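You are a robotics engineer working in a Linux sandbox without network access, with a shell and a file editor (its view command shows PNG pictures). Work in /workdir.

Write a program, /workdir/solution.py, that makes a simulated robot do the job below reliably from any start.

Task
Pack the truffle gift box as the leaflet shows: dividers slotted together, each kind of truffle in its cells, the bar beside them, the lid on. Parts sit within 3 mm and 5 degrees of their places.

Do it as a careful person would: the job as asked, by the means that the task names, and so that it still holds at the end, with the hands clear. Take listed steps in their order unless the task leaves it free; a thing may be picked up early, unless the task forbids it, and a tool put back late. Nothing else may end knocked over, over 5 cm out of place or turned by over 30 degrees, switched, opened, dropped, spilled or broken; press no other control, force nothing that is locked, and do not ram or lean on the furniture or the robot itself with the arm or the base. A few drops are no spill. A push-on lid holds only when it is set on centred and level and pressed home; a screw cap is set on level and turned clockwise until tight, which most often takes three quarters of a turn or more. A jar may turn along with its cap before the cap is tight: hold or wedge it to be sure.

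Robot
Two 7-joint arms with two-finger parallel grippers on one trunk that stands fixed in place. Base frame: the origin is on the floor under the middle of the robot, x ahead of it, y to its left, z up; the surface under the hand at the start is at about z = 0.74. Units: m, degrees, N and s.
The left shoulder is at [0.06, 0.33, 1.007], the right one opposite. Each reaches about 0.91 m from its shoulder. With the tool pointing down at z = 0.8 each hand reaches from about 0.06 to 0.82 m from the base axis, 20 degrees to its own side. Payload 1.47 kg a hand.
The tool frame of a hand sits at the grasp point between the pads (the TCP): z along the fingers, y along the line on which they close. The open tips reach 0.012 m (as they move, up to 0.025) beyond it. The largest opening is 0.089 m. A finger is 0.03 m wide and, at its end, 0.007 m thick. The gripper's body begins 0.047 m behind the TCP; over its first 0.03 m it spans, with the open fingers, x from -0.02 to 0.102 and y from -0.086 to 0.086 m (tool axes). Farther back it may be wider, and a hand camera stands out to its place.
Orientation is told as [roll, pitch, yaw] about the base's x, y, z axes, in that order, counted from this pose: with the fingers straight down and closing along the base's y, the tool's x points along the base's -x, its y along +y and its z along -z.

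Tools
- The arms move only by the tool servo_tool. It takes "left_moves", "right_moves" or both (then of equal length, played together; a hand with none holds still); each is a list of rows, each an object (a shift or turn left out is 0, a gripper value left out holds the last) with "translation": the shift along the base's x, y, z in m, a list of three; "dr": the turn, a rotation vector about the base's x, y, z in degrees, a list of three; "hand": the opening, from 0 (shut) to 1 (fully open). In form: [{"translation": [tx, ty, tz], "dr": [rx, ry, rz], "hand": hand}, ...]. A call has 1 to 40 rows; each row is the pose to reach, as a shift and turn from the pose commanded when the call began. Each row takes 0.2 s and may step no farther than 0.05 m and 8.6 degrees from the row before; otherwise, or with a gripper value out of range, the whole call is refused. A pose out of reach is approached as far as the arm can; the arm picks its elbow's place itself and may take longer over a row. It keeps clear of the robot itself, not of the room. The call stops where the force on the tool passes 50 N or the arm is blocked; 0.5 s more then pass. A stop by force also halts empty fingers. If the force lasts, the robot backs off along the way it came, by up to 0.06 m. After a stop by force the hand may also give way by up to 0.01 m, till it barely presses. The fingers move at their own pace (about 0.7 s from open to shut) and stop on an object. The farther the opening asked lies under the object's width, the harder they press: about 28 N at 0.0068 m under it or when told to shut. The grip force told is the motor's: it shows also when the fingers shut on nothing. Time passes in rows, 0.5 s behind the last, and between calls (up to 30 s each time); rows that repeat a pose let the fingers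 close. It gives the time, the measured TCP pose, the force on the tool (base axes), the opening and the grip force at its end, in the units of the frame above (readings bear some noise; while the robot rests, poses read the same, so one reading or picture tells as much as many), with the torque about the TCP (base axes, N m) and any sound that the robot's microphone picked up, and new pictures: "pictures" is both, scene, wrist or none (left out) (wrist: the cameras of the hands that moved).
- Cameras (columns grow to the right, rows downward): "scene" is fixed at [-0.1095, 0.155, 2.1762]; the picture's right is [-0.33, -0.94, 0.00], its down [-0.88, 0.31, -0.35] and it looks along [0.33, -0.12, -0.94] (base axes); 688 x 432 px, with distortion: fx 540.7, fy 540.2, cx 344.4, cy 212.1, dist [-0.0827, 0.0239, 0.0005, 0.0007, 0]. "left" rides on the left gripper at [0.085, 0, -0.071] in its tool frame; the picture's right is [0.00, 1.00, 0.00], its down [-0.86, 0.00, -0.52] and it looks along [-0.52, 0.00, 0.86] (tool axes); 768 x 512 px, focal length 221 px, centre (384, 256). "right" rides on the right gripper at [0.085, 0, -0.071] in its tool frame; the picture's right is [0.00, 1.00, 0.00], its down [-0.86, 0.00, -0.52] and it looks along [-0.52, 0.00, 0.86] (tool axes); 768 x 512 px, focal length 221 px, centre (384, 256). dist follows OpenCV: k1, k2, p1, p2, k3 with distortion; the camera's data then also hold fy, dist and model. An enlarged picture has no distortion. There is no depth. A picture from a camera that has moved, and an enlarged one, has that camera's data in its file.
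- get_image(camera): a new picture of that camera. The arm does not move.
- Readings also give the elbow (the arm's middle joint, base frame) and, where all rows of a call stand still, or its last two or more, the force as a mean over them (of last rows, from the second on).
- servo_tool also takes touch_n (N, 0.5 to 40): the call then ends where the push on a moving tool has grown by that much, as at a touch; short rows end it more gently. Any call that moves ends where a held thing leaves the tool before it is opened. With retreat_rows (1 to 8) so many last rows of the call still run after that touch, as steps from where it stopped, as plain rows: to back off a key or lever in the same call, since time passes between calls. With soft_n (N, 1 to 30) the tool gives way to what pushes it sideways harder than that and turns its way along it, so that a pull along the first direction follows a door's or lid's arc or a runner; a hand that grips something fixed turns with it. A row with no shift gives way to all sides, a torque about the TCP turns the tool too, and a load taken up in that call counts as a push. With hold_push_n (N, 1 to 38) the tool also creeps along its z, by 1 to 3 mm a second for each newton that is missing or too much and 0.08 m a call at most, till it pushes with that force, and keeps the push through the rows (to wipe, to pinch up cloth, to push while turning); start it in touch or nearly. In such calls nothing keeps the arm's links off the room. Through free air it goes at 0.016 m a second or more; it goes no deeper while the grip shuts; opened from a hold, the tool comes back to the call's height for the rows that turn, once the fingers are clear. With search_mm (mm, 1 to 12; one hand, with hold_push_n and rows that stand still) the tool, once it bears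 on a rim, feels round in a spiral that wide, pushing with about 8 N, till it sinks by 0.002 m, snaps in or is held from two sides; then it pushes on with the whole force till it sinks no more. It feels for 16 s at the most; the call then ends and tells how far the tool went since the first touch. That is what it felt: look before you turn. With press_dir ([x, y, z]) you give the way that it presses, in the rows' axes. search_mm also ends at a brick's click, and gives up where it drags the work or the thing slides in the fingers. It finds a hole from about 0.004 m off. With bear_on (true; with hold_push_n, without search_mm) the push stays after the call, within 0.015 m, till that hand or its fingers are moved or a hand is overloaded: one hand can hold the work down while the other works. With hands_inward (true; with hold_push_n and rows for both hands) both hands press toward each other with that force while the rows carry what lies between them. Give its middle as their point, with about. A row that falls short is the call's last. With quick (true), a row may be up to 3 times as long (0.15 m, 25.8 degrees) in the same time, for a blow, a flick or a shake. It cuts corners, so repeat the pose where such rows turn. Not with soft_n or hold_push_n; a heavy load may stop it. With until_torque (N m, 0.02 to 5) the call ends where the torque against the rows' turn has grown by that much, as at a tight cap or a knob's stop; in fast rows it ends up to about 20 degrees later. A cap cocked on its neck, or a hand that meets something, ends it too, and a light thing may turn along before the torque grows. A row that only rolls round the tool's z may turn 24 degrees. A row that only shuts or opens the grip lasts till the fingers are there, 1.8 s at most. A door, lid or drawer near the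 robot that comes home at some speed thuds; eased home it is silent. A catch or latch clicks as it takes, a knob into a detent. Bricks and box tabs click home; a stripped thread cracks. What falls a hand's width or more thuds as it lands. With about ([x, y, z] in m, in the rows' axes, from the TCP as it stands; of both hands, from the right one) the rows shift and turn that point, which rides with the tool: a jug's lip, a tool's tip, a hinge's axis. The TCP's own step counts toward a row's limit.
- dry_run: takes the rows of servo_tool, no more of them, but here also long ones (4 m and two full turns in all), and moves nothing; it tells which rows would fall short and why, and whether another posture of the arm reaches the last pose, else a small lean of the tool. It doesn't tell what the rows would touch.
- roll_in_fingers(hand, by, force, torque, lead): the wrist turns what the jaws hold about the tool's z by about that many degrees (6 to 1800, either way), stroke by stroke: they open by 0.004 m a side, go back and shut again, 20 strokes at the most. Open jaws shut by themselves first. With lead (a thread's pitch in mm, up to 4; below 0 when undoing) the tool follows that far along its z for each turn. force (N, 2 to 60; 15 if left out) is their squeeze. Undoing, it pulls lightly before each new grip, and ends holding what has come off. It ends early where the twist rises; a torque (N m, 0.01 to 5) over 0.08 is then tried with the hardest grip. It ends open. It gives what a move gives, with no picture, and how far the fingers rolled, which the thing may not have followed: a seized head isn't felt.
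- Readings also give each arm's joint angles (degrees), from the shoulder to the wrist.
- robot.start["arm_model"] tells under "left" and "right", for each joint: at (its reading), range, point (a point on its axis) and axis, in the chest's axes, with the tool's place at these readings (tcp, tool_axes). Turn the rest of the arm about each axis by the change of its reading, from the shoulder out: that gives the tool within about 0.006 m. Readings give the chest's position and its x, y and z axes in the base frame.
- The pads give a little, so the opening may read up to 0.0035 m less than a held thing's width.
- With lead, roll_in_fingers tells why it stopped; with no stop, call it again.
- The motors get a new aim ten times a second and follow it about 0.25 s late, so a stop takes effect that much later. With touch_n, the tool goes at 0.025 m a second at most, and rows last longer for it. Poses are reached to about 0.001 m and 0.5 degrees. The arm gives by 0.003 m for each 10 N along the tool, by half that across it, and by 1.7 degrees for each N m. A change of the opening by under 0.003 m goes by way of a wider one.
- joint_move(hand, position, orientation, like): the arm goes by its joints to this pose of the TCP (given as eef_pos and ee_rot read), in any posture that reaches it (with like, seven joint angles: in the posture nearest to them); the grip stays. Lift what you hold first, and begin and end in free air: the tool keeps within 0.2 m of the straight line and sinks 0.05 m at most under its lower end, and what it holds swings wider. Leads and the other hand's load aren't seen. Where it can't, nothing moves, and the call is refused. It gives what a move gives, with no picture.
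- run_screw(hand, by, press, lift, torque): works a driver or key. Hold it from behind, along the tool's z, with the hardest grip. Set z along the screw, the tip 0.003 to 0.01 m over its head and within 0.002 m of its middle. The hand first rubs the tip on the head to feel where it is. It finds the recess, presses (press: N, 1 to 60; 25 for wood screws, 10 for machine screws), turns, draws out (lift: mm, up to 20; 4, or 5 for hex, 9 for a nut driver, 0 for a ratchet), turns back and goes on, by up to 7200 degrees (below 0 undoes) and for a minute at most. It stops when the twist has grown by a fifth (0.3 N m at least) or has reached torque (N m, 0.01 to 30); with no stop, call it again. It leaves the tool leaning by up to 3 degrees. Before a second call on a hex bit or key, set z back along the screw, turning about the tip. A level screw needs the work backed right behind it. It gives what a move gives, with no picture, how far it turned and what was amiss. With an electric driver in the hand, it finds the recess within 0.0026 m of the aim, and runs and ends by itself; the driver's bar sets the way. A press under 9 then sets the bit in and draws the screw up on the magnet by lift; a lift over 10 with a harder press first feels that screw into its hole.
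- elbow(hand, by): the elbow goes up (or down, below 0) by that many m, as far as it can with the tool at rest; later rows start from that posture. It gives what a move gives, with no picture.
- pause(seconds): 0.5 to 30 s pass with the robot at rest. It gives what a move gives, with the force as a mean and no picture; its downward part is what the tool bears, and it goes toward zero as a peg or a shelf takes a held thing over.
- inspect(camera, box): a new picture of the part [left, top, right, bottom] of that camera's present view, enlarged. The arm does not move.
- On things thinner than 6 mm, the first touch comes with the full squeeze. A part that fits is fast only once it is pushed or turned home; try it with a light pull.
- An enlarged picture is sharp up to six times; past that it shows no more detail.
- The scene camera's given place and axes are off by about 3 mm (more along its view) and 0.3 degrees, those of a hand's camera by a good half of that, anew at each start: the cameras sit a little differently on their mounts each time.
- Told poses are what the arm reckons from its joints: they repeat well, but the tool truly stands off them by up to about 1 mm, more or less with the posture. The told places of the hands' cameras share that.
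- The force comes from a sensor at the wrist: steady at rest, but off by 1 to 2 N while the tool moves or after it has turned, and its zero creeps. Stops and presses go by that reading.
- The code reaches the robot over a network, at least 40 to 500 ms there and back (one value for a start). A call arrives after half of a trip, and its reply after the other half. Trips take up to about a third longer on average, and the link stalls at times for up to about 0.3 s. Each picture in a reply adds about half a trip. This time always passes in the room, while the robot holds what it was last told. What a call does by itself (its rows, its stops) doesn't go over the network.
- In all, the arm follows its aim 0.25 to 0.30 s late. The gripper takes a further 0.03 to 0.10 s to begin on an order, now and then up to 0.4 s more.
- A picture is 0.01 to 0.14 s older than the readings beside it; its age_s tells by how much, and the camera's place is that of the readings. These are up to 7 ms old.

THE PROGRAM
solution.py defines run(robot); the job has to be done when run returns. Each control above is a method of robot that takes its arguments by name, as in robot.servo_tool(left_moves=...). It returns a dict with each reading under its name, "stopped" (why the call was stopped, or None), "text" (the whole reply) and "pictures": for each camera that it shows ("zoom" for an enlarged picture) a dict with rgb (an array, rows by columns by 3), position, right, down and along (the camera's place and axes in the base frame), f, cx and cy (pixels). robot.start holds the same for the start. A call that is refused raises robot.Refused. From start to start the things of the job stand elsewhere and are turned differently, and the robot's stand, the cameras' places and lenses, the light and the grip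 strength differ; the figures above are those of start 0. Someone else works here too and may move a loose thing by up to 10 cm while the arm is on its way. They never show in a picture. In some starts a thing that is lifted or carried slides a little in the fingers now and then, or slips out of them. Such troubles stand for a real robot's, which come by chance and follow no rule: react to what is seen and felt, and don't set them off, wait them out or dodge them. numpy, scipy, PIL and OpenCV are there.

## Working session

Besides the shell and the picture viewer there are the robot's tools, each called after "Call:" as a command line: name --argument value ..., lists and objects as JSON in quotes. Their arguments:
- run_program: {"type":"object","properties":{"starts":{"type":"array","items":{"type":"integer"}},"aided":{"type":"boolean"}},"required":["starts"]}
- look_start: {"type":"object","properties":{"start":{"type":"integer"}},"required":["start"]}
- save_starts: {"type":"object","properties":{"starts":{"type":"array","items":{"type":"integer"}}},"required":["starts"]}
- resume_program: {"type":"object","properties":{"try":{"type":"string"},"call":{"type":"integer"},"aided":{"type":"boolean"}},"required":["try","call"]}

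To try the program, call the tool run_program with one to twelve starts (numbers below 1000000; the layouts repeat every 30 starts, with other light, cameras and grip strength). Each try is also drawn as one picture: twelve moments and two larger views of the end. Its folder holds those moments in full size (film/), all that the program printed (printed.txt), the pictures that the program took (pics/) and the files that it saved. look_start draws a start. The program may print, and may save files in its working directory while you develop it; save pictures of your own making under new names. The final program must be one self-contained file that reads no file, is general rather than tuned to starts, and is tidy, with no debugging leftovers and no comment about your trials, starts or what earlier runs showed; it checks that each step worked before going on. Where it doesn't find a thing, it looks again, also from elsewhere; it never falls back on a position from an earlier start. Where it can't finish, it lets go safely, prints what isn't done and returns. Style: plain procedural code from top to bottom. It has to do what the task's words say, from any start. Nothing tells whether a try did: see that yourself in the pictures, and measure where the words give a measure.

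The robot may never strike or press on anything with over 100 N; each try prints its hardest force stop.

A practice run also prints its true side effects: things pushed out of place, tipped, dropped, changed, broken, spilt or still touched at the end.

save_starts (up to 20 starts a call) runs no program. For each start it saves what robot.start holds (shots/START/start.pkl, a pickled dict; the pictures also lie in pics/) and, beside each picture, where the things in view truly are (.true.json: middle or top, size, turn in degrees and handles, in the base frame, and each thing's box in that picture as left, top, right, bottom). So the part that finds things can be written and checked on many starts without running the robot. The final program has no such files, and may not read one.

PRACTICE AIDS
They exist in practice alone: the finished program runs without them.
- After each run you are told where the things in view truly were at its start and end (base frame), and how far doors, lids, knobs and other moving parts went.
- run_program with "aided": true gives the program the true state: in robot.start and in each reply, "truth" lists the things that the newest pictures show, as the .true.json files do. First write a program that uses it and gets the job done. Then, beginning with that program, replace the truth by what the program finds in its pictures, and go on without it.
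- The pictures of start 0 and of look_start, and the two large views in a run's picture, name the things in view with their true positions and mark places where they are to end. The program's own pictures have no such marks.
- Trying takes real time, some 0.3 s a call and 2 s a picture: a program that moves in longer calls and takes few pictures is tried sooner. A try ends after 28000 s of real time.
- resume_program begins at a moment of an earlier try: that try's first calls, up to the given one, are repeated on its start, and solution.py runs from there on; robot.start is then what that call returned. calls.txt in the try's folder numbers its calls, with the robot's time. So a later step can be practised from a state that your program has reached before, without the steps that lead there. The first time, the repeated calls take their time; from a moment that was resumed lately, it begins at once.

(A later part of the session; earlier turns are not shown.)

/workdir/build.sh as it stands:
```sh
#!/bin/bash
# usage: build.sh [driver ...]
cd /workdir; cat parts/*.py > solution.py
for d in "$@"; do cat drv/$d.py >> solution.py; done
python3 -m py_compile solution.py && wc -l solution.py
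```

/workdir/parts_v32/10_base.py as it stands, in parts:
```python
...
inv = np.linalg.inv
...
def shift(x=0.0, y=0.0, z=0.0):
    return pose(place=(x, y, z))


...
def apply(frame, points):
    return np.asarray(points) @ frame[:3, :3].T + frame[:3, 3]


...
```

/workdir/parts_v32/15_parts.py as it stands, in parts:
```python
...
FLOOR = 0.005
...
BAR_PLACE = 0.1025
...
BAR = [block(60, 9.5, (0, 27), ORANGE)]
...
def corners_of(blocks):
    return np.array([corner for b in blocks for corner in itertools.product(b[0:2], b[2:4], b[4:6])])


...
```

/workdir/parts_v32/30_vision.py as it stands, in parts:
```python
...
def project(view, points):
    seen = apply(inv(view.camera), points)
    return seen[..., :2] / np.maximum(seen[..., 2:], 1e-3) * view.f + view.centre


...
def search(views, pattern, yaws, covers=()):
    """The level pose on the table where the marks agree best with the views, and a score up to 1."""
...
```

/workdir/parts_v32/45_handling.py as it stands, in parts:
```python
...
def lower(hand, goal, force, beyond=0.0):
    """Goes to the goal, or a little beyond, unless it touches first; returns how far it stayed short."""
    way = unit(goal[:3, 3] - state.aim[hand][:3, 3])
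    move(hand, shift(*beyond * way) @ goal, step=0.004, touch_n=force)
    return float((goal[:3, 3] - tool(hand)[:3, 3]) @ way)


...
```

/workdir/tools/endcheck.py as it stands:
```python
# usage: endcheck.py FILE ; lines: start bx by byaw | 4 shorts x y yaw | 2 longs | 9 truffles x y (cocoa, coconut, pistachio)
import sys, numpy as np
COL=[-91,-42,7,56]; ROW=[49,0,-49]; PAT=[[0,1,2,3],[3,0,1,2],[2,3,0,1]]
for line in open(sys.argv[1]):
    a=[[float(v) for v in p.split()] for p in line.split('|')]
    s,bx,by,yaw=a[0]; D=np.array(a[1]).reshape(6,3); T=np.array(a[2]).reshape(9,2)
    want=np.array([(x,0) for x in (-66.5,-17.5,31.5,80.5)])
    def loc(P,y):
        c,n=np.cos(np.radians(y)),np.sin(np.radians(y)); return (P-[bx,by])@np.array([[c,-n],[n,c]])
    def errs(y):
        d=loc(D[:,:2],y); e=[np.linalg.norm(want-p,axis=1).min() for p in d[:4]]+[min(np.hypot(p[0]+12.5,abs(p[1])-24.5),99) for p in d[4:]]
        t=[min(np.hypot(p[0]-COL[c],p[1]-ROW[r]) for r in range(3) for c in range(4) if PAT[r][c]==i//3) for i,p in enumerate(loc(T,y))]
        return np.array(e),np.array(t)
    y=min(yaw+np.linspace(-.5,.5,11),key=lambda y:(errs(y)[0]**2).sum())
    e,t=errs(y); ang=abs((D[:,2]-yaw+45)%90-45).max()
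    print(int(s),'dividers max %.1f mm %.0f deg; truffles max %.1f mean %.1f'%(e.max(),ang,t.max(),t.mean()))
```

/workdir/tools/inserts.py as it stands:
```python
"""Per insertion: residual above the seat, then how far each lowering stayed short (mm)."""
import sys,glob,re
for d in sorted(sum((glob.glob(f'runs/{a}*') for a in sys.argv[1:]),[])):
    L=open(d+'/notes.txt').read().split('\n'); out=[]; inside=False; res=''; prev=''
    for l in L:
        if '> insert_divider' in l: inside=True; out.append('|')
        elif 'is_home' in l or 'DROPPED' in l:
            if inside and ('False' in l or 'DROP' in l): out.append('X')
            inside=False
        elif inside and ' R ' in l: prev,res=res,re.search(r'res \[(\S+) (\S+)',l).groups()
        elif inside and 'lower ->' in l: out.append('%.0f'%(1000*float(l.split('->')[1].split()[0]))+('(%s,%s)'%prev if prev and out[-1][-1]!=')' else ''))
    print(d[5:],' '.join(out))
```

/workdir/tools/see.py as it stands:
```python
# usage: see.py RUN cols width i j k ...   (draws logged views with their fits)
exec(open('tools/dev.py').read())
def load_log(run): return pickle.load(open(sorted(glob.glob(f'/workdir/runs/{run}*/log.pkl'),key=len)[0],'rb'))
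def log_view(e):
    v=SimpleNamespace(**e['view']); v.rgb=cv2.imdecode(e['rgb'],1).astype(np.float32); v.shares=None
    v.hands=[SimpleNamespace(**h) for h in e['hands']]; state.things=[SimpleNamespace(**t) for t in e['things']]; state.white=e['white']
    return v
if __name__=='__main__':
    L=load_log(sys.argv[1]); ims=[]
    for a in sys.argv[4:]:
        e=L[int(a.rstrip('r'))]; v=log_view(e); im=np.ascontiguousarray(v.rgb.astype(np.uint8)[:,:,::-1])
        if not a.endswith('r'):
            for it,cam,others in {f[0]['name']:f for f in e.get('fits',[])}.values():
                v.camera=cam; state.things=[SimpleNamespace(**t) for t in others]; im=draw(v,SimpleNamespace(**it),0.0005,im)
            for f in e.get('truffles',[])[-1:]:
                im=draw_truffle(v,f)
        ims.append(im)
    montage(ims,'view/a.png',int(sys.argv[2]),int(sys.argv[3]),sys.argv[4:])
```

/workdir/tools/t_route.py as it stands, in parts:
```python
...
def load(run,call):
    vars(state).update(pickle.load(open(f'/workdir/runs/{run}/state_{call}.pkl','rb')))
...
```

Call:
run_program --starts '[180,183,186,189,192,195,198,201,204,207]'

```text
start 180: the program ran to its end; ended at 1478 s after 843 calls; force stops 0; side effects: none; picture: runs/055_start180/film.png
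truly, at the start (base frame, m): gift box middle [0.428, 0.042, 0.753], turned -92.0 degrees; short card divider middle [0.529, 0.298, 0.755], turned -71.0 degrees; short card divider middle [0.56, 0.308, 0.755], turned -71.0 degrees; short card divider middle [0.591, 0.319, 0.755], turned -71.0 degrees; short card divider middle [0.623, 0.329, 0.755], turned -71.0 degrees; long card divider middle [0.654, 0.339, 0.755], turned -71.0 degrees; long card divider middle [0.685, 0.349, 0.755], turned -71.0 degrees; cocoa truffle middle [0.303, -0.117, 0.756], turned 0.0 degrees; cocoa truffle middle [0.407, -0.174, 0.762], turned 47.0 degrees; cocoa truffle middle [0.475, -0.153, 0.762], turned 3.0 degrees; coconut truffle middle [0.276, -0.238, 0.756], turned -112.0 degrees; coconut truffle middle [0.397, -0.263, 0.762], turned 150.0 degrees; coconut truffle middle [0.47, -0.237, 0.762], turned 22.0 degrees; pistachio truffle middle [0.295, -0.357, 0.76], turned 22.0 degrees; pistachio truffle middle [0.405, -0.317, 0.762], turned -90.0 degrees; pistachio truffle middle [0.469, -0.317, 0.762], turned -90.0 degrees
truly, at the end (base frame, m): gift box middle [0.429, 0.042, 0.753], turned -92.0 degrees; short card divider middle [0.431, 0.109, 0.755], turned 178.0 degrees; short card divider middle [0.429, 0.06, 0.755], turned -2.0 degrees; short card divider middle [0.427, 0.011, 0.755], turned 178.0 degrees; short card divider middle [0.425, -0.038, 0.755], turned -2.0 degrees; long card divider middle [0.454, 0.054, 0.755], turned -92.0 degrees; long card divider middle [0.405, 0.056, 0.755], turned -93.0 degrees; cocoa truffle middle [0.379, 0.037, 0.761], turned 13.0 degrees; cocoa truffle middle [0.481, 0.132, 0.761], turned 63.0 degrees; cocoa truffle middle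 [0.43, 0.084, 0.761], turned 15.0 degrees; coconut truffle middle [0.378, -0.011, 0.761], turned -8.0 degrees; coconut truffle middle [0.48, 0.082, 0.761], turned 164.0 degrees; coconut truffle middle [0.429, 0.035, 0.761], turned 39.0 degrees; pistachio truffle middle [0.427, -0.013, 0.761], turned 46.0 degrees; pistachio truffle middle [0.477, 0.033, 0.761], turned -78.0 degrees; pistachio truffle middle [0.384, 0.135, 0.761], turned -37.0 degrees
The divider slipped out of the fingers.
The divider slipped out of the fingers.
A truffle slipped out of the fingers.
A truffle slipped out of the fingers.
The box is packed and closed.

start 183: the program ran to its end; ended at 992 s after 634 calls; force stops 0; side effects: none; picture: runs/055_start183/film.png
truly, at the start (base frame, m): gift box middle [0.401, 0.095, 0.753], turned 3.0 degrees; short card divider middle [0.502, 0.406, 0.755], turned -89.0 degrees; short card divider middle [0.535, 0.406, 0.755], turned -89.0 degrees; short card divider middle [0.568, 0.407, 0.755], turned -89.0 degrees; short card divider middle [0.601, 0.408, 0.755], turned -89.0 degrees; long card divider middle [0.634, 0.408, 0.755], turned -89.0 degrees; long card divider middle [0.667, 0.409, 0.755], turned -89.0 degrees; cocoa truffle middle [0.34, -0.029, 0.756], turned -166.0 degrees; cocoa truffle middle [0.412, -0.104, 0.762], turned -175.0 degrees; cocoa truffle middle [0.469, -0.139, 0.762], turned -90.0 degrees; coconut truffle middle [0.348, -0.159, 0.762], turned -176.0 degrees; coconut truffle middle [0.405, -0.203, 0.762], turned -90.0 degrees; coconut truffle middle [0.469, -0.203, 0.762], turned -90.0 degrees; pistachio truffle middle [0.283, -0.312, 0.756], turned -50.0 degrees; pistachio truffle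 middle [0.364, -0.259, 0.762], turned 47.0 degrees; pistachio truffle middle [0.485, -0.272, 0.762], turned 100.0 degrees
truly, at the end (base frame, m): gift box middle [0.402, 0.094, 0.753], turned 3.0 degrees; short card divider middle [0.335, 0.091, 0.755], turned -87.0 degrees; short card divider middle [0.384, 0.093, 0.755], turned -87.0 degrees; short card divider middle [0.433, 0.096, 0.755], turned -87.0 degrees; short card divider middle [0.482, 0.098, 0.755], turned -87.0 degrees; long card divider middle [0.388, 0.118, 0.755], turned 3.0 degrees; long card divider middle [0.391, 0.069, 0.755], turned 3.0 degrees; cocoa truffle middle [0.412, 0.047, 0.761], turned 118.0 degrees; cocoa truffle middle [0.359, 0.093, 0.761], turned -162.0 degrees; cocoa truffle middle [0.308, 0.14, 0.761], turned -71.0 degrees; coconut truffle middle [0.46, 0.048, 0.761], turned 124.0 degrees; coconut truffle middle [0.357, 0.141, 0.761], turned 18.0 degrees; coconut truffle middle [0.409, 0.095, 0.761], turned -42.0 degrees; pistachio truffle middle [0.314, 0.041, 0.761], turned -18.0 degrees; pistachio truffle middle [0.406, 0.144, 0.761], turned -12.0 degrees; pistachio truffle middle [0.458, 0.098, 0.761], turned 144.0 degrees
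The box is packed and closed.

start 186: the program ran to its end; ended at 1206 s after 644 calls; force stops 0; side effects: none; picture: runs/055_start186/film.png
truly, at the start (base frame, m): gift box middle [0.484, -0.005, 0.753], turned -91.0 degrees; short card divider middle [0.563, 0.398, 0.755], turned -97.0 degrees; short card divider middle [0.595, 0.394, 0.755], turned -97.0 degrees; short card divider middle [0.628, 0.39, 0.755], turned -97.0 degrees; short card divider middle [0.661, 0.386, 0.755], turned -97.0 degrees; long card divider middle [0.694, 0.381, 0.755], turned -97.0 degrees; long card divider middle [0.726, 0.377, 0.755], turned -97.0 degrees; cocoa truffle middle [0.391, -0.189, 0.762], turned -90.0 degrees; cocoa truffle middle [0.469, -0.167, 0.762], turned 168.0 degrees; cocoa truffle middle [0.519, -0.189, 0.762], turned -90.0 degrees; coconut truffle middle [0.34, -0.232, 0.756], turned -75.0 degrees; coconut truffle middle [0.444, -0.229, 0.762], turned -156.0 degrees; coconut truffle middle [0.567, -0.262, 0.759], turned 128.0 degrees; pistachio truffle middle [0.326, -0.364, 0.756], turned 73.0 degrees; pistachio truffle middle [0.444, -0.298, 0.762], turned -46.0 degrees; pistachio truffle middle [0.581, -0.327, 0.756], turned -133.0 degrees
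truly, at the end (base frame, m): gift box middle [0.485, -0.006, 0.753], turned -91.0 degrees; short card divider middle [0.485, 0.061, 0.755], turned 179.0 degrees; short card divider middle [0.484, 0.012, 0.755], turned 179.0 degrees; short card divider middle [0.484, -0.037, 0.755], turned 179.0 degrees; short card divider middle [0.483, -0.086, 0.755], turned 179.0 degrees; long card divider middle [0.509, 0.006, 0.755], turned -91.0 degrees; long card divider middle [0.46, 0.007, 0.755], turned -91.0 degrees; cocoa truffle middle [0.486, 0.037, 0.761], turned -75.0 degrees; cocoa truffle middle [0.436, -0.012, 0.761], turned -175.0 degrees; cocoa truffle middle [0.535, 0.085, 0.761], turned -75.0 degrees; coconut truffle middle [0.436, -0.061, 0.761], turned -46.0 degrees; coconut truffle middle [0.535, 0.036, 0.761], turned -136.0 degrees; coconut truffle middle [0.485, -0.012, 0.761], turned 137.0 degrees; pistachio truffle middle [0.484, -0.062, 0.761], turned 117.0 degrees; pistachio truffle middle [0.533, -0.014, 0.761], turned -16.0 degrees; pistachio truffle middle [0.438, 0.086, 0.761], turned -107.0 degrees
The box is packed and closed.

start 189: the program ran to its end; ended at 1154 s after 719 calls; force stops 0; side effects: none; picture: runs/055_start189/film.png
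truly, at the start (base frame, m): gift box middle [0.517, 0.026, 0.753], turned -95.0 degrees; short card divider middle [0.598, 0.389, 0.755], turned -95.0 degrees; short card divider middle [0.631, 0.386, 0.755], turned -95.0 degrees; short card divider middle [0.664, 0.383, 0.755], turned -95.0 degrees; short card divider middle [0.697, 0.381, 0.755], turned -95.0 degrees; long card divider middle [0.729, 0.377, 0.755], turned -95.0 degrees; long card divider middle [0.762, 0.374, 0.755], turned -95.0 degrees; cocoa truffle middle [0.407, -0.142, 0.759], turned 32.0 degrees; cocoa truffle middle [0.544, -0.173, 0.762], turned -121.0 degrees; cocoa truffle middle [0.61, -0.171, 0.762], turned 53.0 degrees; coconut truffle middle [0.452, -0.242, 0.762], turned -93.0 degrees; coconut truffle middle [0.51, -0.256, 0.762], turned -176.0 degrees; coconut truffle middle [0.595, -0.248, 0.762], turned 70.0 degrees; pistachio truffle middle [0.431, -0.304, 0.762], turned -20.0 degrees; pistachio truffle middle [0.512, -0.309, 0.762], turned -93.0 degrees; pistachio truffle middle [0.576, -0.313, 0.762], turned -93.0 degrees
truly, at the end (base frame, m): gift box middle [0.518, 0.026, 0.753], turned -96.0 degrees; short card divider middle [0.525, 0.093, 0.755], turned 174.0 degrees; short card divider middle [0.52, 0.044, 0.755], turned 174.0 degrees; short card divider middle [0.516, -0.005, 0.755], turned 174.0 degrees; short card divider middle [0.511, -0.054, 0.755], turned 174.0 degrees; long card divider middle [0.544, 0.036, 0.755], turned -96.0 degrees; long card divider middle [0.495, 0.041, 0.755], turned -95.0 degrees; cocoa truffle middle [0.47, 0.025, 0.761], turned 40.0 degrees; cocoa truffle middle [0.575, 0.112, 0.761], turned -120.0 degrees; cocoa truffle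 middle [0.523, 0.069, 0.761], turned 82.0 degrees; coconut truffle middle [0.518, 0.021, 0.761], turned -63.0 degrees; coconut truffle middle [0.572, 0.064, 0.761], turned -132.0 degrees; coconut truffle middle [0.465, -0.024, 0.761], turned 129.0 degrees; pistachio truffle middle [0.479, 0.122, 0.761], turned 9.0 degrees; pistachio truffle middle [0.567, 0.015, 0.761], turned -62.0 degrees; pistachio truffle middle [0.513, -0.029, 0.761], turned -62.0 degrees
The divider slipped out of the fingers.
The box is packed and closed.

start 192: the program ran to its end; ended at 912 s after 610 calls; force stops 0; side effects: none; picture: runs/055_start192/film.png
truly, at the start (base frame, m): gift box middle [0.511, 0.044, 0.753], turned -86.0 degrees; short card divider middle [0.644, 0.353, 0.755], turned -90.0 degrees; short card divider middle [0.677, 0.353, 0.755], turned -90.0 degrees; short card divider middle [0.71, 0.353, 0.755], turned -90.0 degrees; short card divider middle [0.743, 0.352, 0.755], turned -90.0 degrees; long card divider middle [0.776, 0.352, 0.755], turned -90.0 degrees; long card divider middle [0.809, 0.351, 0.755], turned -90.0 degrees; cocoa truffle middle [0.419, -0.121, 0.756], turned -14.0 degrees; cocoa truffle middle [0.495, -0.207, 0.762], turned 90.0 degrees; cocoa truffle middle [0.601, -0.156, 0.762], turned -34.0 degrees; coconut truffle middle [0.416, -0.263, 0.762], turned 3.0 degrees; coconut truffle middle [0.505, -0.253, 0.762], turned -90.0 degrees; coconut truffle middle [0.569, -0.253, 0.762], turned -90.0 degrees; pistachio truffle middle [0.381, -0.346, 0.756], turned 75.0 degrees; pistachio truffle middle [0.505, -0.317, 0.762], turned -90.0 degrees; pistachio truffle middle [0.585, -0.342, 0.762], turned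 -28.0 degrees
truly, at the end (base frame, m): gift box middle [0.512, 0.044, 0.753], turned -86.0 degrees; short card divider middle [0.508, 0.111, 0.755], turned -176.0 degrees; short card divider middle [0.511, 0.062, 0.755], turned -176.0 degrees; short card divider middle [0.515, 0.013, 0.755], turned -176.0 degrees; short card divider middle [0.519, -0.036, 0.755], turned -176.0 degrees; long card divider middle [0.536, 0.058, 0.755], turned -85.0 degrees; long card divider middle [0.487, 0.055, 0.755], turned -85.0 degrees; cocoa truffle middle [0.464, 0.033, 0.761], turned 0.0 degrees; cocoa truffle middle [0.553, 0.138, 0.761], turned 89.0 degrees; cocoa truffle middle [0.509, 0.086, 0.761], turned 12.0 degrees; coconut truffle middle [0.512, 0.036, 0.761], turned 18.0 degrees; coconut truffle middle [0.558, 0.09, 0.761], turned -72.0 degrees; coconut truffle middle [0.468, -0.016, 0.761], turned -74.0 degrees; pistachio truffle middle [0.457, 0.131, 0.761], turned 88.0 degrees; pistachio truffle middle [0.562, 0.041, 0.761], turned -71.0 degrees; pistachio truffle middle [0.516, -0.012, 0.761], turned -10.0 degrees
The box is packed and closed.

start 195: the program ran to its end; ended at 1110 s after 734 calls; force stops 0; side effects: none; picture: runs/055_start195/film.png
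truly, at the start (base frame, m): gift box middle [0.424, 0.073, 0.753], turned -90.0 degrees; short card divider middle [0.512, 0.435, 0.755], turned -102.0 degrees; short card divider middle [0.544, 0.428, 0.755], turned -102.0 degrees; short card divider middle [0.576, 0.421, 0.755], turned -102.0 degrees; short card divider middle [0.608, 0.414, 0.755], turned -102.0 degrees; long card divider middle [0.64, 0.406, 0.755], turned -102.0 degrees; long card divider middle [0.673, 0.399, 0.755], turned -102.0 degrees; cocoa truffle middle [0.341, -0.139, 0.762], turned -90.0 degrees; cocoa truffle middle [0.384, -0.089, 0.759], turned 87.0 degrees; cocoa truffle middle [0.514, -0.09, 0.759], turned 71.0 degrees; coconut truffle middle [0.341, -0.203, 0.762], turned -90.0 degrees; coconut truffle middle [0.405, -0.203, 0.762], turned -90.0 degrees; coconut truffle middle [0.436, -0.157, 0.762], turned 0.0 degrees; pistachio truffle middle [0.341, -0.267, 0.762], turned -90.0 degrees; pistachio truffle middle [0.405, -0.267, 0.762], turned -90.0 degrees; pistachio truffle middle [0.524, -0.253, 0.756], turned 30.0 degrees
truly, at the end (base frame, m): gift box middle [0.425, 0.073, 0.753], turned -90.0 degrees; short card divider middle [0.425, 0.139, 0.755], turned 180.0 degrees; short card divider middle [0.425, 0.09, 0.755], turned 180.0 degrees; short card divider middle [0.425, 0.041, 0.755], turned 180.0 degrees; short card divider middle [0.425, -0.008, 0.755], turned 180.0 degrees; long card divider middle [0.45, 0.085, 0.755], turned -90.0 degrees; long card divider middle [0.401, 0.085, 0.755], turned -90.0 degrees; cocoa truffle middle [0.376, 0.066, 0.761], turned -62.0 degrees; cocoa truffle middle [0.475, 0.164, 0.761], turned 105.0 degrees; cocoa truffle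 middle [0.426, 0.116, 0.761], turned 113.0 degrees; coconut truffle middle [0.426, 0.066, 0.761], turned -60.0 degrees; coconut truffle middle [0.474, 0.115, 0.761], turned -60.0 degrees; coconut truffle middle [0.376, 0.018, 0.761], turned 30.0 degrees; pistachio truffle middle [0.425, 0.017, 0.761], turned -75.0 degrees; pistachio truffle middle [0.475, 0.066, 0.761], turned -60.0 degrees; pistachio truffle middle [0.377, 0.164, 0.761], turned 75.0 degrees
The divider slipped out of the fingers.
A truffle slipped out of the fingers.
The box is packed and closed.

start 198: the program ran to its end; ended at 1163 s after 738 calls; force stops 0; side effects: none; picture: runs/055_start198/film.png
truly, at the start (base frame, m): gift box middle [0.48, 0.129, 0.753], turned -85.0 degrees; short card divider middle [0.599, 0.473, 0.755], turned -91.0 degrees; short card divider middle [0.632, 0.473, 0.755], turned -91.0 degrees; short card divider middle [0.665, 0.473, 0.755], turned -91.0 degrees; short card divider middle [0.698, 0.472, 0.755], turned -91.0 degrees; long card divider middle [0.731, 0.471, 0.755], turned -91.0 degrees; long card divider middle [0.764, 0.471, 0.755], turned -91.0 degrees; cocoa truffle middle [0.327, -0.027, 0.756], turned -12.0 degrees; cocoa truffle middle [0.474, -0.079, 0.762], turned -66.0 degrees; cocoa truffle middle [0.542, -0.054, 0.76], turned 38.0 degrees; coconut truffle middle [0.379, -0.12, 0.762], turned -51.0 degrees; coconut truffle middle [0.462, -0.166, 0.762], turned -89.0 degrees; coconut truffle middle [0.526, -0.165, 0.762], turned -89.0 degrees; pistachio truffle middle [0.352, -0.243, 0.759], turned -70.0 degrees; pistachio truffle middle [0.463, -0.23, 0.762], turned -89.0 degrees; pistachio truffle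 middle [0.527, -0.229, 0.762], turned -89.0 degrees
truly, at the end (base frame, m): gift box middle [0.481, 0.128, 0.753], turned -85.0 degrees; short card divider middle [0.474, 0.194, 0.755], turned 5.0 degrees; short card divider middle [0.479, 0.146, 0.755], turned -175.0 degrees; short card divider middle [0.483, 0.097, 0.755], turned -175.0 degrees; short card divider middle [0.488, 0.048, 0.755], turned -175.0 degrees; long card divider middle [0.504, 0.142, 0.755], turned -85.0 degrees; long card divider middle [0.455, 0.138, 0.755], turned -85.0 degrees; cocoa truffle middle [0.432, 0.117, 0.761], turned 21.0 degrees; cocoa truffle middle [0.522, 0.224, 0.761], turned -39.0 degrees; cocoa truffle middle [0.477, 0.171, 0.761], turned 100.0 degrees; coconut truffle middle [0.436, 0.068, 0.761], turned -20.0 degrees; coconut truffle middle [0.525, 0.175, 0.761], turned -61.0 degrees; coconut truffle middle [0.481, 0.122, 0.761], turned -41.0 degrees; pistachio truffle middle [0.424, 0.214, 0.761], turned -39.0 degrees; pistachio truffle middle [0.531, 0.126, 0.761], turned -60.0 degrees; pistachio truffle middle [0.486, 0.074, 0.761], turned -60.0 degrees
The divider slipped out of the fingers.
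The divider slipped out of the fingers.
A truffle slipped out of the fingers.
The box is packed and closed.

start 201: the program ran to its end; ended at 935 s after 638 calls; force stops 0; side effects: none; picture: runs/055_start201/film.png
truly, at the start (base frame, m): gift box middle [0.554, 0.043, 0.753], turned -82.0 degrees; short card divider middle [0.691, 0.337, 0.755], turned -75.0 degrees; short card divider middle [0.723, 0.346, 0.755], turned -75.0 degrees; short card divider middle [0.755, 0.354, 0.755], turned -75.0 degrees; short card divider middle [0.786, 0.363, 0.755], turned -75.0 degrees; long card divider middle [0.819, 0.371, 0.755], turned -75.0 degrees; long card divider middle [0.85, 0.379, 0.755], turned -75.0 degrees; cocoa truffle middle [0.48, -0.151, 0.762], turned 48.0 degrees; cocoa truffle middle [0.554, -0.188, 0.762], turned 105.0 degrees; cocoa truffle middle [0.605, -0.175, 0.762], turned -90.0 degrees; coconut truffle middle [0.444, -0.235, 0.762], turned 92.0 degrees; coconut truffle middle [0.541, -0.239, 0.762], turned -90.0 degrees; coconut truffle middle [0.654, -0.244, 0.759], turned 10.0 degrees; pistachio truffle middle [0.469, -0.324, 0.762], turned 96.0 degrees; pistachio truffle middle [0.524, -0.352, 0.762], turned -46.0 degrees; pistachio truffle middle [0.606, -0.303, 0.762], turned -90.0 degrees
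truly, at the end (base frame, m): gift box middle [0.556, 0.041, 0.753], turned -82.0 degrees; short card divider middle [0.547, 0.107, 0.755], turned -172.0 degrees; short card divider middle [0.554, 0.059, 0.755], turned -172.0 degrees; short card divider middle [0.561, 0.01, 0.755], turned -172.0 degrees; short card divider middle [0.568, -0.038, 0.755], turned -172.0 degrees; long card divider middle [0.579, 0.057, 0.755], turned -82.0 degrees; long card divider middle [0.531, 0.05, 0.755], turned -82.0 degrees; cocoa truffle middle [0.508, 0.027, 0.761], turned 81.0 degrees; cocoa truffle middle [0.592, 0.139, 0.761], turned 137.0 degrees; cocoa truffle middle [0.55, 0.083, 0.761], turned -43.0 degrees; coconut truffle middle [0.556, 0.035, 0.761], turned 121.0 degrees; coconut truffle middle [0.599, 0.09, 0.761], turned -61.0 degrees; coconut truffle middle [0.516, -0.021, 0.761], turned 84.0 degrees; pistachio truffle middle [0.494, 0.125, 0.761], turned 145.0 degrees; pistachio truffle middle [0.606, 0.042, 0.761], turned 15.0 degrees; pistachio truffle middle [0.565, -0.014, 0.761], turned -132.0 degrees
The box is packed and closed.

start 204: the program ran to its end; ended at 914 s after 647 calls; force stops 0; side effects: none; picture: runs/055_start204/film.png
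truly, at the start (base frame, m): gift box middle [0.468, 0.068, 0.753], turned -83.0 degrees; short card divider middle [0.585, 0.418, 0.755], turned -96.0 degrees; short card divider middle [0.618, 0.415, 0.755], turned -96.0 degrees; short card divider middle [0.651, 0.411, 0.755], turned -96.0 degrees; short card divider middle [0.684, 0.407, 0.755], turned -96.0 degrees; long card divider middle [0.716, 0.403, 0.755], turned -96.0 degrees; long card divider middle [0.749, 0.399, 0.755], turned -96.0 degrees; cocoa truffle middle [0.386, -0.113, 0.762], turned 171.0 degrees; cocoa truffle middle [0.495, -0.14, 0.762], turned -2.0 degrees; cocoa truffle middle [0.55, -0.126, 0.762], turned 117.0 degrees; coconut truffle middle [0.426, -0.201, 0.762], turned -46.0 degrees; coconut truffle middle [0.494, -0.195, 0.762], turned -62.0 degrees; coconut truffle middle [0.585, -0.198, 0.759], turned 137.0 degrees; pistachio truffle middle [0.383, -0.268, 0.762], turned 74.0 degrees; pistachio truffle middle [0.468, -0.259, 0.762], turned -94.0 degrees; pistachio truffle middle [0.547, -0.275, 0.762], turned -46.0 degrees
truly, at the end (base frame, m): gift box middle [0.471, 0.069, 0.753], turned -82.0 degrees; short card divider middle [0.462, 0.135, 0.755], turned -172.0 degrees; short card divider middle [0.469, 0.086, 0.755], turned -172.0 degrees; short card divider middle [0.475, 0.038, 0.755], turned -172.0 degrees; short card divider middle [0.482, -0.011, 0.755], turned -172.0 degrees; long card divider middle [0.494, 0.084, 0.755], turned -82.0 degrees; long card divider middle [0.445, 0.078, 0.755], turned -82.0 degrees; cocoa truffle middle [0.423, 0.055, 0.761], turned -159.0 degrees; cocoa truffle middle [0.508, 0.165, 0.761], turned 105.0 degrees; cocoa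 truffle middle [0.465, 0.11, 0.761], turned 163.0 degrees; coconut truffle middle [0.471, 0.063, 0.761], turned -15.0 degrees; coconut truffle middle [0.514, 0.118, 0.761], turned -35.0 degrees; coconut truffle middle [0.429, 0.007, 0.761], turned -127.0 degrees; pistachio truffle middle [0.41, 0.153, 0.761], turned 106.0 degrees; pistachio truffle middle [0.52, 0.068, 0.761], turned -66.0 degrees; pistachio truffle middle [0.479, 0.014, 0.761], turned -13.0 degrees
The box is packed and closed.

start 207: the program ran to its end; ended at 1400 s after 740 calls; force stops 0; side effects: none; picture: runs/055_start207/film.png
truly, at the start (base frame, m): gift box middle [0.487, 0.123, 0.753], turned -83.0 degrees; short card divider middle [0.637, 0.509, 0.755], turned -105.0 degrees; short card divider middle [0.669, 0.501, 0.755], turned -105.0 degrees; short card divider middle [0.701, 0.493, 0.755], turned -105.0 degrees; short card divider middle [0.733, 0.484, 0.755], turned -105.0 degrees; long card divider middle [0.764, 0.475, 0.755], turned -105.0 degrees; long card divider middle [0.796, 0.467, 0.755], turned -105.0 degrees; cocoa truffle middle [0.443, -0.082, 0.762], turned -138.0 degrees; cocoa truffle middle [0.519, -0.091, 0.762], turned -90.0 degrees; cocoa truffle middle [0.591, -0.055, 0.762], turned 129.0 degrees; coconut truffle middle [0.456, -0.156, 0.762], turned -90.0 degrees; coconut truffle middle [0.52, -0.155, 0.762], turned -90.0 degrees; coconut truffle middle [0.581, -0.115, 0.762], turned -85.0 degrees; pistachio truffle middle [0.383, -0.226, 0.756], turned 95.0 degrees; pistachio truffle middle [0.532, -0.227, 0.762], turned 26.0 degrees; pistachio truffle middle [0.584, -0.219, 0.762], turned -90.0 degrees
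truly, at the end (base frame, m): gift box middle [0.49, 0.123, 0.753], turned -83.0 degrees; short card divider middle [0.482, 0.189, 0.755], turned -173.0 degrees; short card divider middle [0.488, 0.14, 0.755], turned -173.0 degrees; short card divider middle [0.494, 0.092, 0.755], turned -173.0 degrees; short card divider middle [0.5, 0.043, 0.755], turned -173.0 degrees; long card divider middle [0.514, 0.138, 0.755], turned -83.0 degrees; long card divider middle [0.465, 0.132, 0.755], turned -83.0 degrees; cocoa truffle middle [0.486, 0.166, 0.761], turned -107.0 degrees; cocoa truffle middle [0.529, 0.219, 0.761], turned -62.0 degrees; cocoa truffle middle [0.442, 0.112, 0.761], turned 172.0 degrees; coconut truffle middle [0.491, 0.117, 0.761], turned -62.0 degrees; coconut truffle middle [0.535, 0.171, 0.761], turned -62.0 degrees; coconut truffle middle [0.448, 0.062, 0.761], turned -56.0 degrees; pistachio truffle middle [0.498, 0.068, 0.761], turned 113.0 degrees; pistachio truffle middle [0.432, 0.207, 0.761], turned 44.0 degrees; pistachio truffle middle [0.54, 0.122, 0.761], turned -72.0 degrees
A truffle slipped out of the fingers.
A truffle slipped out of the fingers.
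A truffle slipped out of the fingers.
The box is packed and closed.
```

```bash
cd /workdir && ./build.sh && cat > /tmp/e055.txt <<'E'
180 429 42 -92|431 109 178 429 60 -2 427 11 178 425 -38 -2 454 54 -92 405 56 -93|379 37 481 132 430 84 378 -11 480 82 429 35 427 -13 477 33 384 135
183 402 94 3|335 91 -87 384 93 -87 433 96 -87 482 98 -87 388 118 3 391 69 3|412 47 359 93 308 140 460 48 357 141 409 95 314 41 406 144 458 98
186 485 -6 -91|485 61 179 484 12 179 484 -37 179 483 -86 179 509 6 -91 460 7 -91|486 37 436 -12 535 85 436 -61 535 36 485 -12 484 -62 533 -14 438 86
189 518 26 -96|525 93 174 520 44 174 516 -5 174 511 -54 174 544 36 -96 495 41 -95|470 25 575 112 523 69 518 21 572 64 465 -24 479 122 567 15 513 -29
192 512 44 -86|508 111 -176 511 62 -176 515 13 -176 519 -36 -176 536 58 -85 487 55 -85|464 33 553 138 509 86 512 36 558 90 468 -16 457 131 562 41 516 -12
195 425 73 -90|425 139 180 425 90 180 425 41 180 425 -8 180 450 85 -90 401 85 -90|376 66 475 164 426 116 426 66 474 115 376 18 425 17 475 66 377 164
198 481 128 -85|474 194 5 479 146 -175 483 97 -175 488 48 -175 504 142 -85 455 138 -85|432 117 522 224 477 171 436 68 525 175 481 122 424 214 531 126 486 74
201 556 41 -82|547 107 -172 554 59 -172 561 10 -172 568 -38 -172 579 57 -82 531 50 -82|508 27 592 139 550 83 556 35 599 90 516 -21 494 125 606 42 565 -14
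204 471 69 -82|462 135 -172 469 86 -172 475 38 -172 482 -11 -172 494 84 -82 445 78 -82|423 55 508 165 465 110 471 63 514 118 429 7 410 153 520 68 479 14
207 490 123 -83|482 189 -173 488 140 -173 494 92 -173 500 43 -173 514 138 -83 465 132 -83|486 166 529 219 442 112 491 117 535 171 448 62 498 68 432 207 540 122
E
python3 tools/endcheck.py /tmp/e055.txt; python3 tools/leaf.py 055; python3 tools/inserts.py 055; for r in runs/055_*; do echo $r $(grep -c 'find_fallen' $r/notes.txt) ff $(grep -c 'stand_up' $r/notes.txt) su $(grep -c 'seek_missing' $r/notes.txt) sm $(grep -c 'look_again' $r/notes.txt) la $(grep -c 'approach -> None' $r/notes.txt) an $(grep -c 'grasp -> False' $r/notes.txt) gf $(grep -c 'is_home -> False' $r/notes.txt) nh $(grep -c '> survey' $r/notes.txt) sv $(grep -c 'centre_in_cell' $r/notes.txt) cc; grep 'fit bar' $r/notes.txt | tail -1 | cut -c12-80; grep 'fit lid' $r/notes.txt | tail -1 | cut -c12-80; done
```

```text
2008 solution.py
180 dividers max 1.0 mm 1 deg; truffles max 1.4 mean 0.7
183 dividers max 0.7 mm 0 deg; truffles max 1.8 mean 1.0
186 dividers max 1.3 mm 0 deg; truffles max 1.1 mean 0.8
189 dividers max 1.1 mm 1 deg; truffles max 2.1 mean 1.4
192 dividers max 1.2 mm 1 deg; truffles max 1.1 mean 0.7
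195 dividers max 0.7 mm 0 deg; truffles max 1.4 mean 0.7
198 dividers max 1.0 mm 0 deg; truffles max 1.8 mean 1.1
201 dividers max 1.0 mm 0 deg; truffles max 1.4 mean 0.9
204 dividers max 0.8 mm 0 deg; truffles max 1.3 mean 0.8
207 dividers max 1.2 mm 0 deg; truffles max 1.8 mean 1.3
055_start180 still 579 []
055_start183 still 985 []
055_start186 still 590 []
055_start189 still 835 []
055_start192 still 1459 [(7, [311.0, 143.0], [-17.3, 11.0])]
055_start195 still 1062 []
055_start198 still 938 []
055_start201 still 1010 []
055_start204 still 898 []
055_start207 still 1239 []
055_start180 | 1 4 | X | 1 4 | 0 4 | X | 0 4 | 1 5 | 0 4
055_start183 | 0 4 | 0 4 | 1 5 | 1 4 | 1 4 | 1 4
055_start186 | 0 4 | 1 4 | 1 4 | 1 4 | 0 4 | 0 4
055_start189 | 0 4 | 1 5 | X | 0 3 | 1 5 | 1 4 | 1 5
055_start192 | 1 5 | 1 5 | 0 4 | 1 4 | 0 4 | 1 5
055_start195 | 1 4 | 0 4 | 0 4 | 0 4 | X | 0 4 | 0 4
055_start198 | 0 4 | X | 0 4 | 1 5 | 0 5 | 1 5 | 1 5
055_start201 | 1 5 | 0 4 | 0 4 | 0 4 | 0 4 | 0 4
055_start204 | 2 6 | 1 5 | 1 5 | 1 5 | 0 4 | 1 5
055_start207 | 2 6 | 1 5 | 1 5 | 22 0 4 | 0 4 | 1 5
runs/055_start180 3 ff 1 su 2 sm 0 la 0 an 1 gf 0 nh 1 sv 1 cc
   fit bar [183, 184] 0.94 (1.2 -0.2 -0.0 | -0.0 0.0 0.2)
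   fit lid [191, 192] 0.85 (-0.1 -0.7 0.9 | 0.0 0.1 0.2)
runs/055_start183 0 ff 0 su 0 sm 1 la 0 an 0 gf 0 nh 1 sv 0 cc
   fit bar [146, 147] 0.70 (-0.5 0.2 -0.0 | -0.0 -0.0 0.1)
   fit lid [154, 155] 0.97 (0.7 0.4 0.5 | 0.0 0.1 0.0)
runs/055_start186 0 ff 1 su 0 sm 0 la 0 an 0 gf 0 nh 1 sv 1 cc
   fit bar [145, 146] 0.98 (1.0 -0.0 -0.0 | -0.0 0.0 0.3)
   fit lid [153, 154] 0.92 (-0.3 -0.3 -0.2 | -0.1 -0.2 -0.1)
runs/055_start189 2 ff 0 su 0 sm 0 la 0 an 1 gf 0 nh 1 sv 2 cc
   fit bar [160, 161] 0.95 (-1.9 1.0 -0.0 | -0.0 0.0 0.6)
   fit lid [168, 169] 0.96 (-0.6 -0.9 -0.4 | -0.2 0.0 0.0)
runs/055_start192 0 ff 0 su 0 sm 0 la 0 an 0 gf 0 nh 1 sv 0 cc
   fit bar [139, 140] 0.81 (-2.2 0.4 -0.0 | -0.0 0.0 0.1)
   fit lid [147, 148] 0.92 (-0.2 -0.5 0.1 | -0.0 -0.2 0.1)
runs/055_start195 1 ff 0 su 1 sm 0 la 0 an 0 gf 0 nh 1 sv 3 cc
   fit bar [159, 160] 0.96 (0.7 1.0 -0.0 | 0.0 0.0 0.2)
   fit lid [167, 168] 0.81 (-0.3 -0.4 0.2 | -0.1 0.2 0.1)
runs/055_start198 2 ff 0 su 1 sm 0 la 0 an 0 gf 0 nh 1 sv 2 cc
   fit bar [161, 162] 0.96 (-0.8 0.6 -0.0 | -0.0 0.0 -0.1)
   fit lid [169, 170] 0.92 (0.5 -0.5 -0.2 | -0.1 -0.0 -0.1)
runs/055_start201 0 ff 0 su 0 sm 0 la 0 an 0 gf 0 nh 1 sv 2 cc
   fit bar [145, 146] 0.94 (0.2 1.0 -0.0 | -0.0 0.0 0.3)
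   fit lid [153, 154] 0.94 (-0.8 0.1 0.8 | 0.0 0.1 0.0)
runs/055_start204 0 ff 0 su 0 sm 0 la 0 an 0 gf 0 nh 1 sv 3 cc
   fit bar [146, 147] 0.97 (-2.1 0.5 -0.0 | -0.0 0.0 -0.3)
   fit lid [154, 155] 0.92 (0.1 -0.8 0.2 | -0.2 -0.0 0.1)
runs/055_start207 0 ff 0 su 3 sm 0 la 0 an 0 gf 0 nh 1 sv 2 cc
   fit bar [165, 166] 0.94 (-1.6 0.2 -0.0 | -0.0 0.0 0.1)
   fit lid [173, 174] 0.91 (0.2 -0.4 0.2 | 0.1 -0.0 0.2)
```

```bash
cd /workdir && cat tools/offsets.py; ls runs | cut -c1-3 | uniq -c | tail -22 | tr '\n' ' '
```

```text
# usage: offsets.py RUNPREFIX ...  (true offsets in the box frame at the last picture of aided runs)
exec(open('tools/see.py').read().split("if __name__")[0])
for run in sorted(r for p in sys.argv[1:] for r in glob.glob(f'runs/{p}*')):
    L=load_log(run[5:]); T=[e['truth'] for e in L if e['truth']][-1]
    box=[t for t in T if t['name']=='gift box'][0]
    D=[np.array(t['centre']) for t in T if t['name'].startswith('short')]
    yaw=box['yaw']
    if len(D)==4:
        a=heading(np.linalg.svd(np.array(D)[:,:2]-np.mean(D,0)[:2])[2][0]); yaw=yaw+wrap(a-yaw,180)
    F=inv(shift(*box['centre'][:2],TABLE)@turn('z',yaw))
    dv=[];tr=[];rest=[]
    for t in T:
        p=apply(F,t['centre'])
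        if 'short' in t['name']: dv.append(min(norm(p-[x,0,0.015]) for x in SHORT_PLACES))
        elif 'long' in t['name']: dv.append(min(norm(p-[LONG_MIDDLE,y,0.015]) for y in LONG_PLACES))
        elif 'truffle' in t['name']:
            k=[k for k,n in KINDS.items() if n in t['name']][0]
            tr.append(min(norm(p-[COLUMNS[PATTERN[r].index(k)],ROWS[r],0.021]) for r in range(3)))
        elif t is not box: rest.append((t['name'],p))
    print(run[5:].ljust(12),'dividers',np.round(1000*max(dv),1),'truffles',np.round(1000*np.sort(tr)[::-1],1),rest, [t.get('tilt') for t in T if t.get('tilt')])
print(T[0],T[8])
      1 034       1 035       1 036       8 037       7 038       6 039      10 040       1 041      10 042       1 043      10 044       2 045       1 046       1 047       4 048      10 049       1 050      10 051       1 052       1 053       1 054      10 055 
```

```bash
cd /workdir && cat > tools/barbias.py <<'E'
exec(open('tools/see.py').read().split("if __name__")[0])
import re
for run in sorted(glob.glob('runs/049_*')+glob.glob('runs/055_*')):
    txt=open(run+'/notes.txt').read()
    m=re.search(r'fit bar \[(\d+), (\d+)\] (\S+) \((\S+) .*\n.*fit bar \[\d+\] \S+ \((\S+) .*\n.*lower(?:.*\n){1,7}?.*fit bar \[(\d+), (\d+)\] (\S+)',txt)
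    if not m: continue
    L=load_log(run[5:]); a,b=int(m.group(1)),int(m.group(6))
    held=[f[0] for f in L[a]['fits'] if f[0]['name']=='bar'][-1]
    fin=[f for f in L[b]['fits'] if f[0]['name']=='bar'][-1]
    box=[t for t in fin[2] if t['name']=='box'][0]['frame']
    T=[h for h in L[a]['hands']][1]['frame']
    off=fin[0]['frame'][:3,3]-(box@shift(BAR_PLACE,0,FLOOR))[:3,3]
    g=inv(T)@held['frame']
    print(run[5:], 'bar centre in tool x %.0f'%(1000*g[0,3]),'final off along tool x %.1f'%(1000*off@T[:3,0]),'box xy',np.round(1000*off@box[:3,:2],1),'inhand corr along tool x %.1f %.1f'%(float(m.group(4))*g[0,0],float(m.group(5))*g[0,0]),'shares',m.group(3),m.group(8), a,b)
E
python3 tools/barbias.py
```

```text
049_start121 bar centre in tool x -0 final off along tool x 1.7 box xy [-0.5 -1.7] inhand corr along tool x 0.0 0.0 shares 0.95 0.86 164 166
049_start127 bar centre in tool x 42 final off along tool x -1.8 box xy [-1.3 -1.8] inhand corr along tool x -0.2 -0.0 shares 0.95 0.93 142 144
049_start130 bar centre in tool x 16 final off along tool x 0.4 box xy [-0.5  0.4] inhand corr along tool x 0.9 -0.0 shares 0.88 0.94 163 165
049_start133 bar centre in tool x 0 final off along tool x 0.8 box xy [0.2 0.8] inhand corr along tool x 0.3 -0.2 shares 0.84 0.94 143 145
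049_start136 bar centre in tool x 0 final off along tool x 1.4 box xy [-0.2 -1.4] inhand corr along tool x 0.4 -0.1 shares 0.98 0.96 144 146
049_start139 bar centre in tool x -29 final off along tool x 0.4 box xy [0.8 0.4] inhand corr along tool x 0.8 -0.1 shares 0.88 0.74 144 146
049_start142 bar centre in tool x 45 final off along tool x -3.7 box xy [-0.5  3.7] inhand corr along tool x 1.6 1.9 shares 0.90 0.89 169 171
049_start145 bar centre in tool x -0 final off along tool x 0.2 box xy [ 0.7 -0.2] inhand corr along tool x -0.2 -0.1 shares 0.95 0.57 143 145
049_start148 bar centre in tool x 1 final off along tool x 1.0 box xy [-0.1  1. ] inhand corr along tool x 0.7 -0.2 shares 0.87 0.95 149 151
055_start180 bar centre in tool x 0 final off along tool x 1.2 box xy [0.2 1.2] inhand corr along tool x 0.5 -0.4 shares 0.99 0.94 181 183
055_start183 bar centre in tool x 1 final off along tool x 0.5 box xy [-0.2 -0.5] inhand corr along tool x 1.3 -0.2 shares 0.94 0.70 144 146
055_start186 bar centre in tool x 1 final off along tool x 1.0 box xy [0. 1.] inhand corr along tool x 0.9 -0.1 shares 0.89 0.98 143 145
055_start189 bar centre in tool x -0 final off along tool x 1.9 box xy [-1.  -1.9] inhand corr along tool x -0.2 -0.1 shares 0.89 0.95 158 160
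055_start192 bar centre in tool x 0 final off along tool x 2.2 box xy [-0.4 -2.2] inhand corr along tool x 0.0 -0.1 shares 0.98 0.81 137 139
055_start195 bar centre in tool x 1 final off along tool x 0.7 box xy [-1.   0.7] inhand corr along tool x 0.7 -0.1 shares 0.93 0.96 157 159
055_start198 bar centre in tool x 1 final off along tool x 0.8 box xy [-0.6 -0.8] inhand corr along tool x 1.4 -0.1 shares 0.95 0.96 159 161
055_start201 bar centre in tool x -0 final off along tool x 0.2 box xy [-1.   0.2] inhand corr along tool x 0.1 -0.2 shares 0.96 0.94 143 145
055_start204 bar centre in tool x 0 final off along tool x 2.1 box xy [-0.5 -2.1] inhand corr along tool x 0.5 -0.3 shares 0.89 0.97 144 146
055_start207 bar centre in tool x 1 final off along tool x 1.6 box xy [-0.2 -1.6] inhand corr along tool x 1.1 -0.2 shares 0.90 0.94 163 165
```

```bash
cd /workdir && python3 - <<'E'
import json,glob
for f in glob.glob('shots/*/pics/*.true.json')[:40]:
    t=json.load(open(f)); t=t if isinstance(t,list) else t.get('things',t)
    b=[x for x in t if 'bar' in x['name']]
    if b: print(b[0]); break
E
cat > /tmp/crop.py <<'E'
exec(open('tools/see.py').read().split("if __name__")[0])
ims=[];labels=[]
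for run,idx in (('055_start192',(137,138,139)),('055_start204',(144,145,146)),('049_start142',(169,170,171))):
    L=load_log(run)
    for i in idx:
        v=log_view(L[i]); f=[f for f in L[i]['fits'] if f[0]['name']=='bar'][-1]; v.camera=f[1]
        C=project(v,apply(f[0]['frame'],corners_of(BAR)))
        for end in (0,4):
            c=C[end:end+4].mean(0); r=max(25,np.ptp(C[end:end+4],axis=0).max()*0.7); k=250/(2*r)
            M=np.array([[k,0,125-k*c[0]],[0,k,125-k*c[1]]])
            im=cv2.warpAffine(np.ascontiguousarray(v.rgb.astype(np.uint8)[:,:,::-1]),M,(250,250),flags=cv2.INTER_CUBIC)
            P=C@M[:,:2].T+M[:,2]
            for a in range(8):
                for b in (1,2,4):
                    if not a&b:
                        for t in np.linspace(0,1,9 if b<4 else 50): cv2.circle(im,tuple((P[a]*(1-t)+P[a|b]*t).round().astype(int)),1,(0,255,0),-1)
            ims.append(im)
cv2.imwrite('view/a.png',np.vstack([np.hstack(ims[i:i+6]) for i in range(0,18,6)]))
E
python3 /tmp/crop.py
```

```text
(no output)
```

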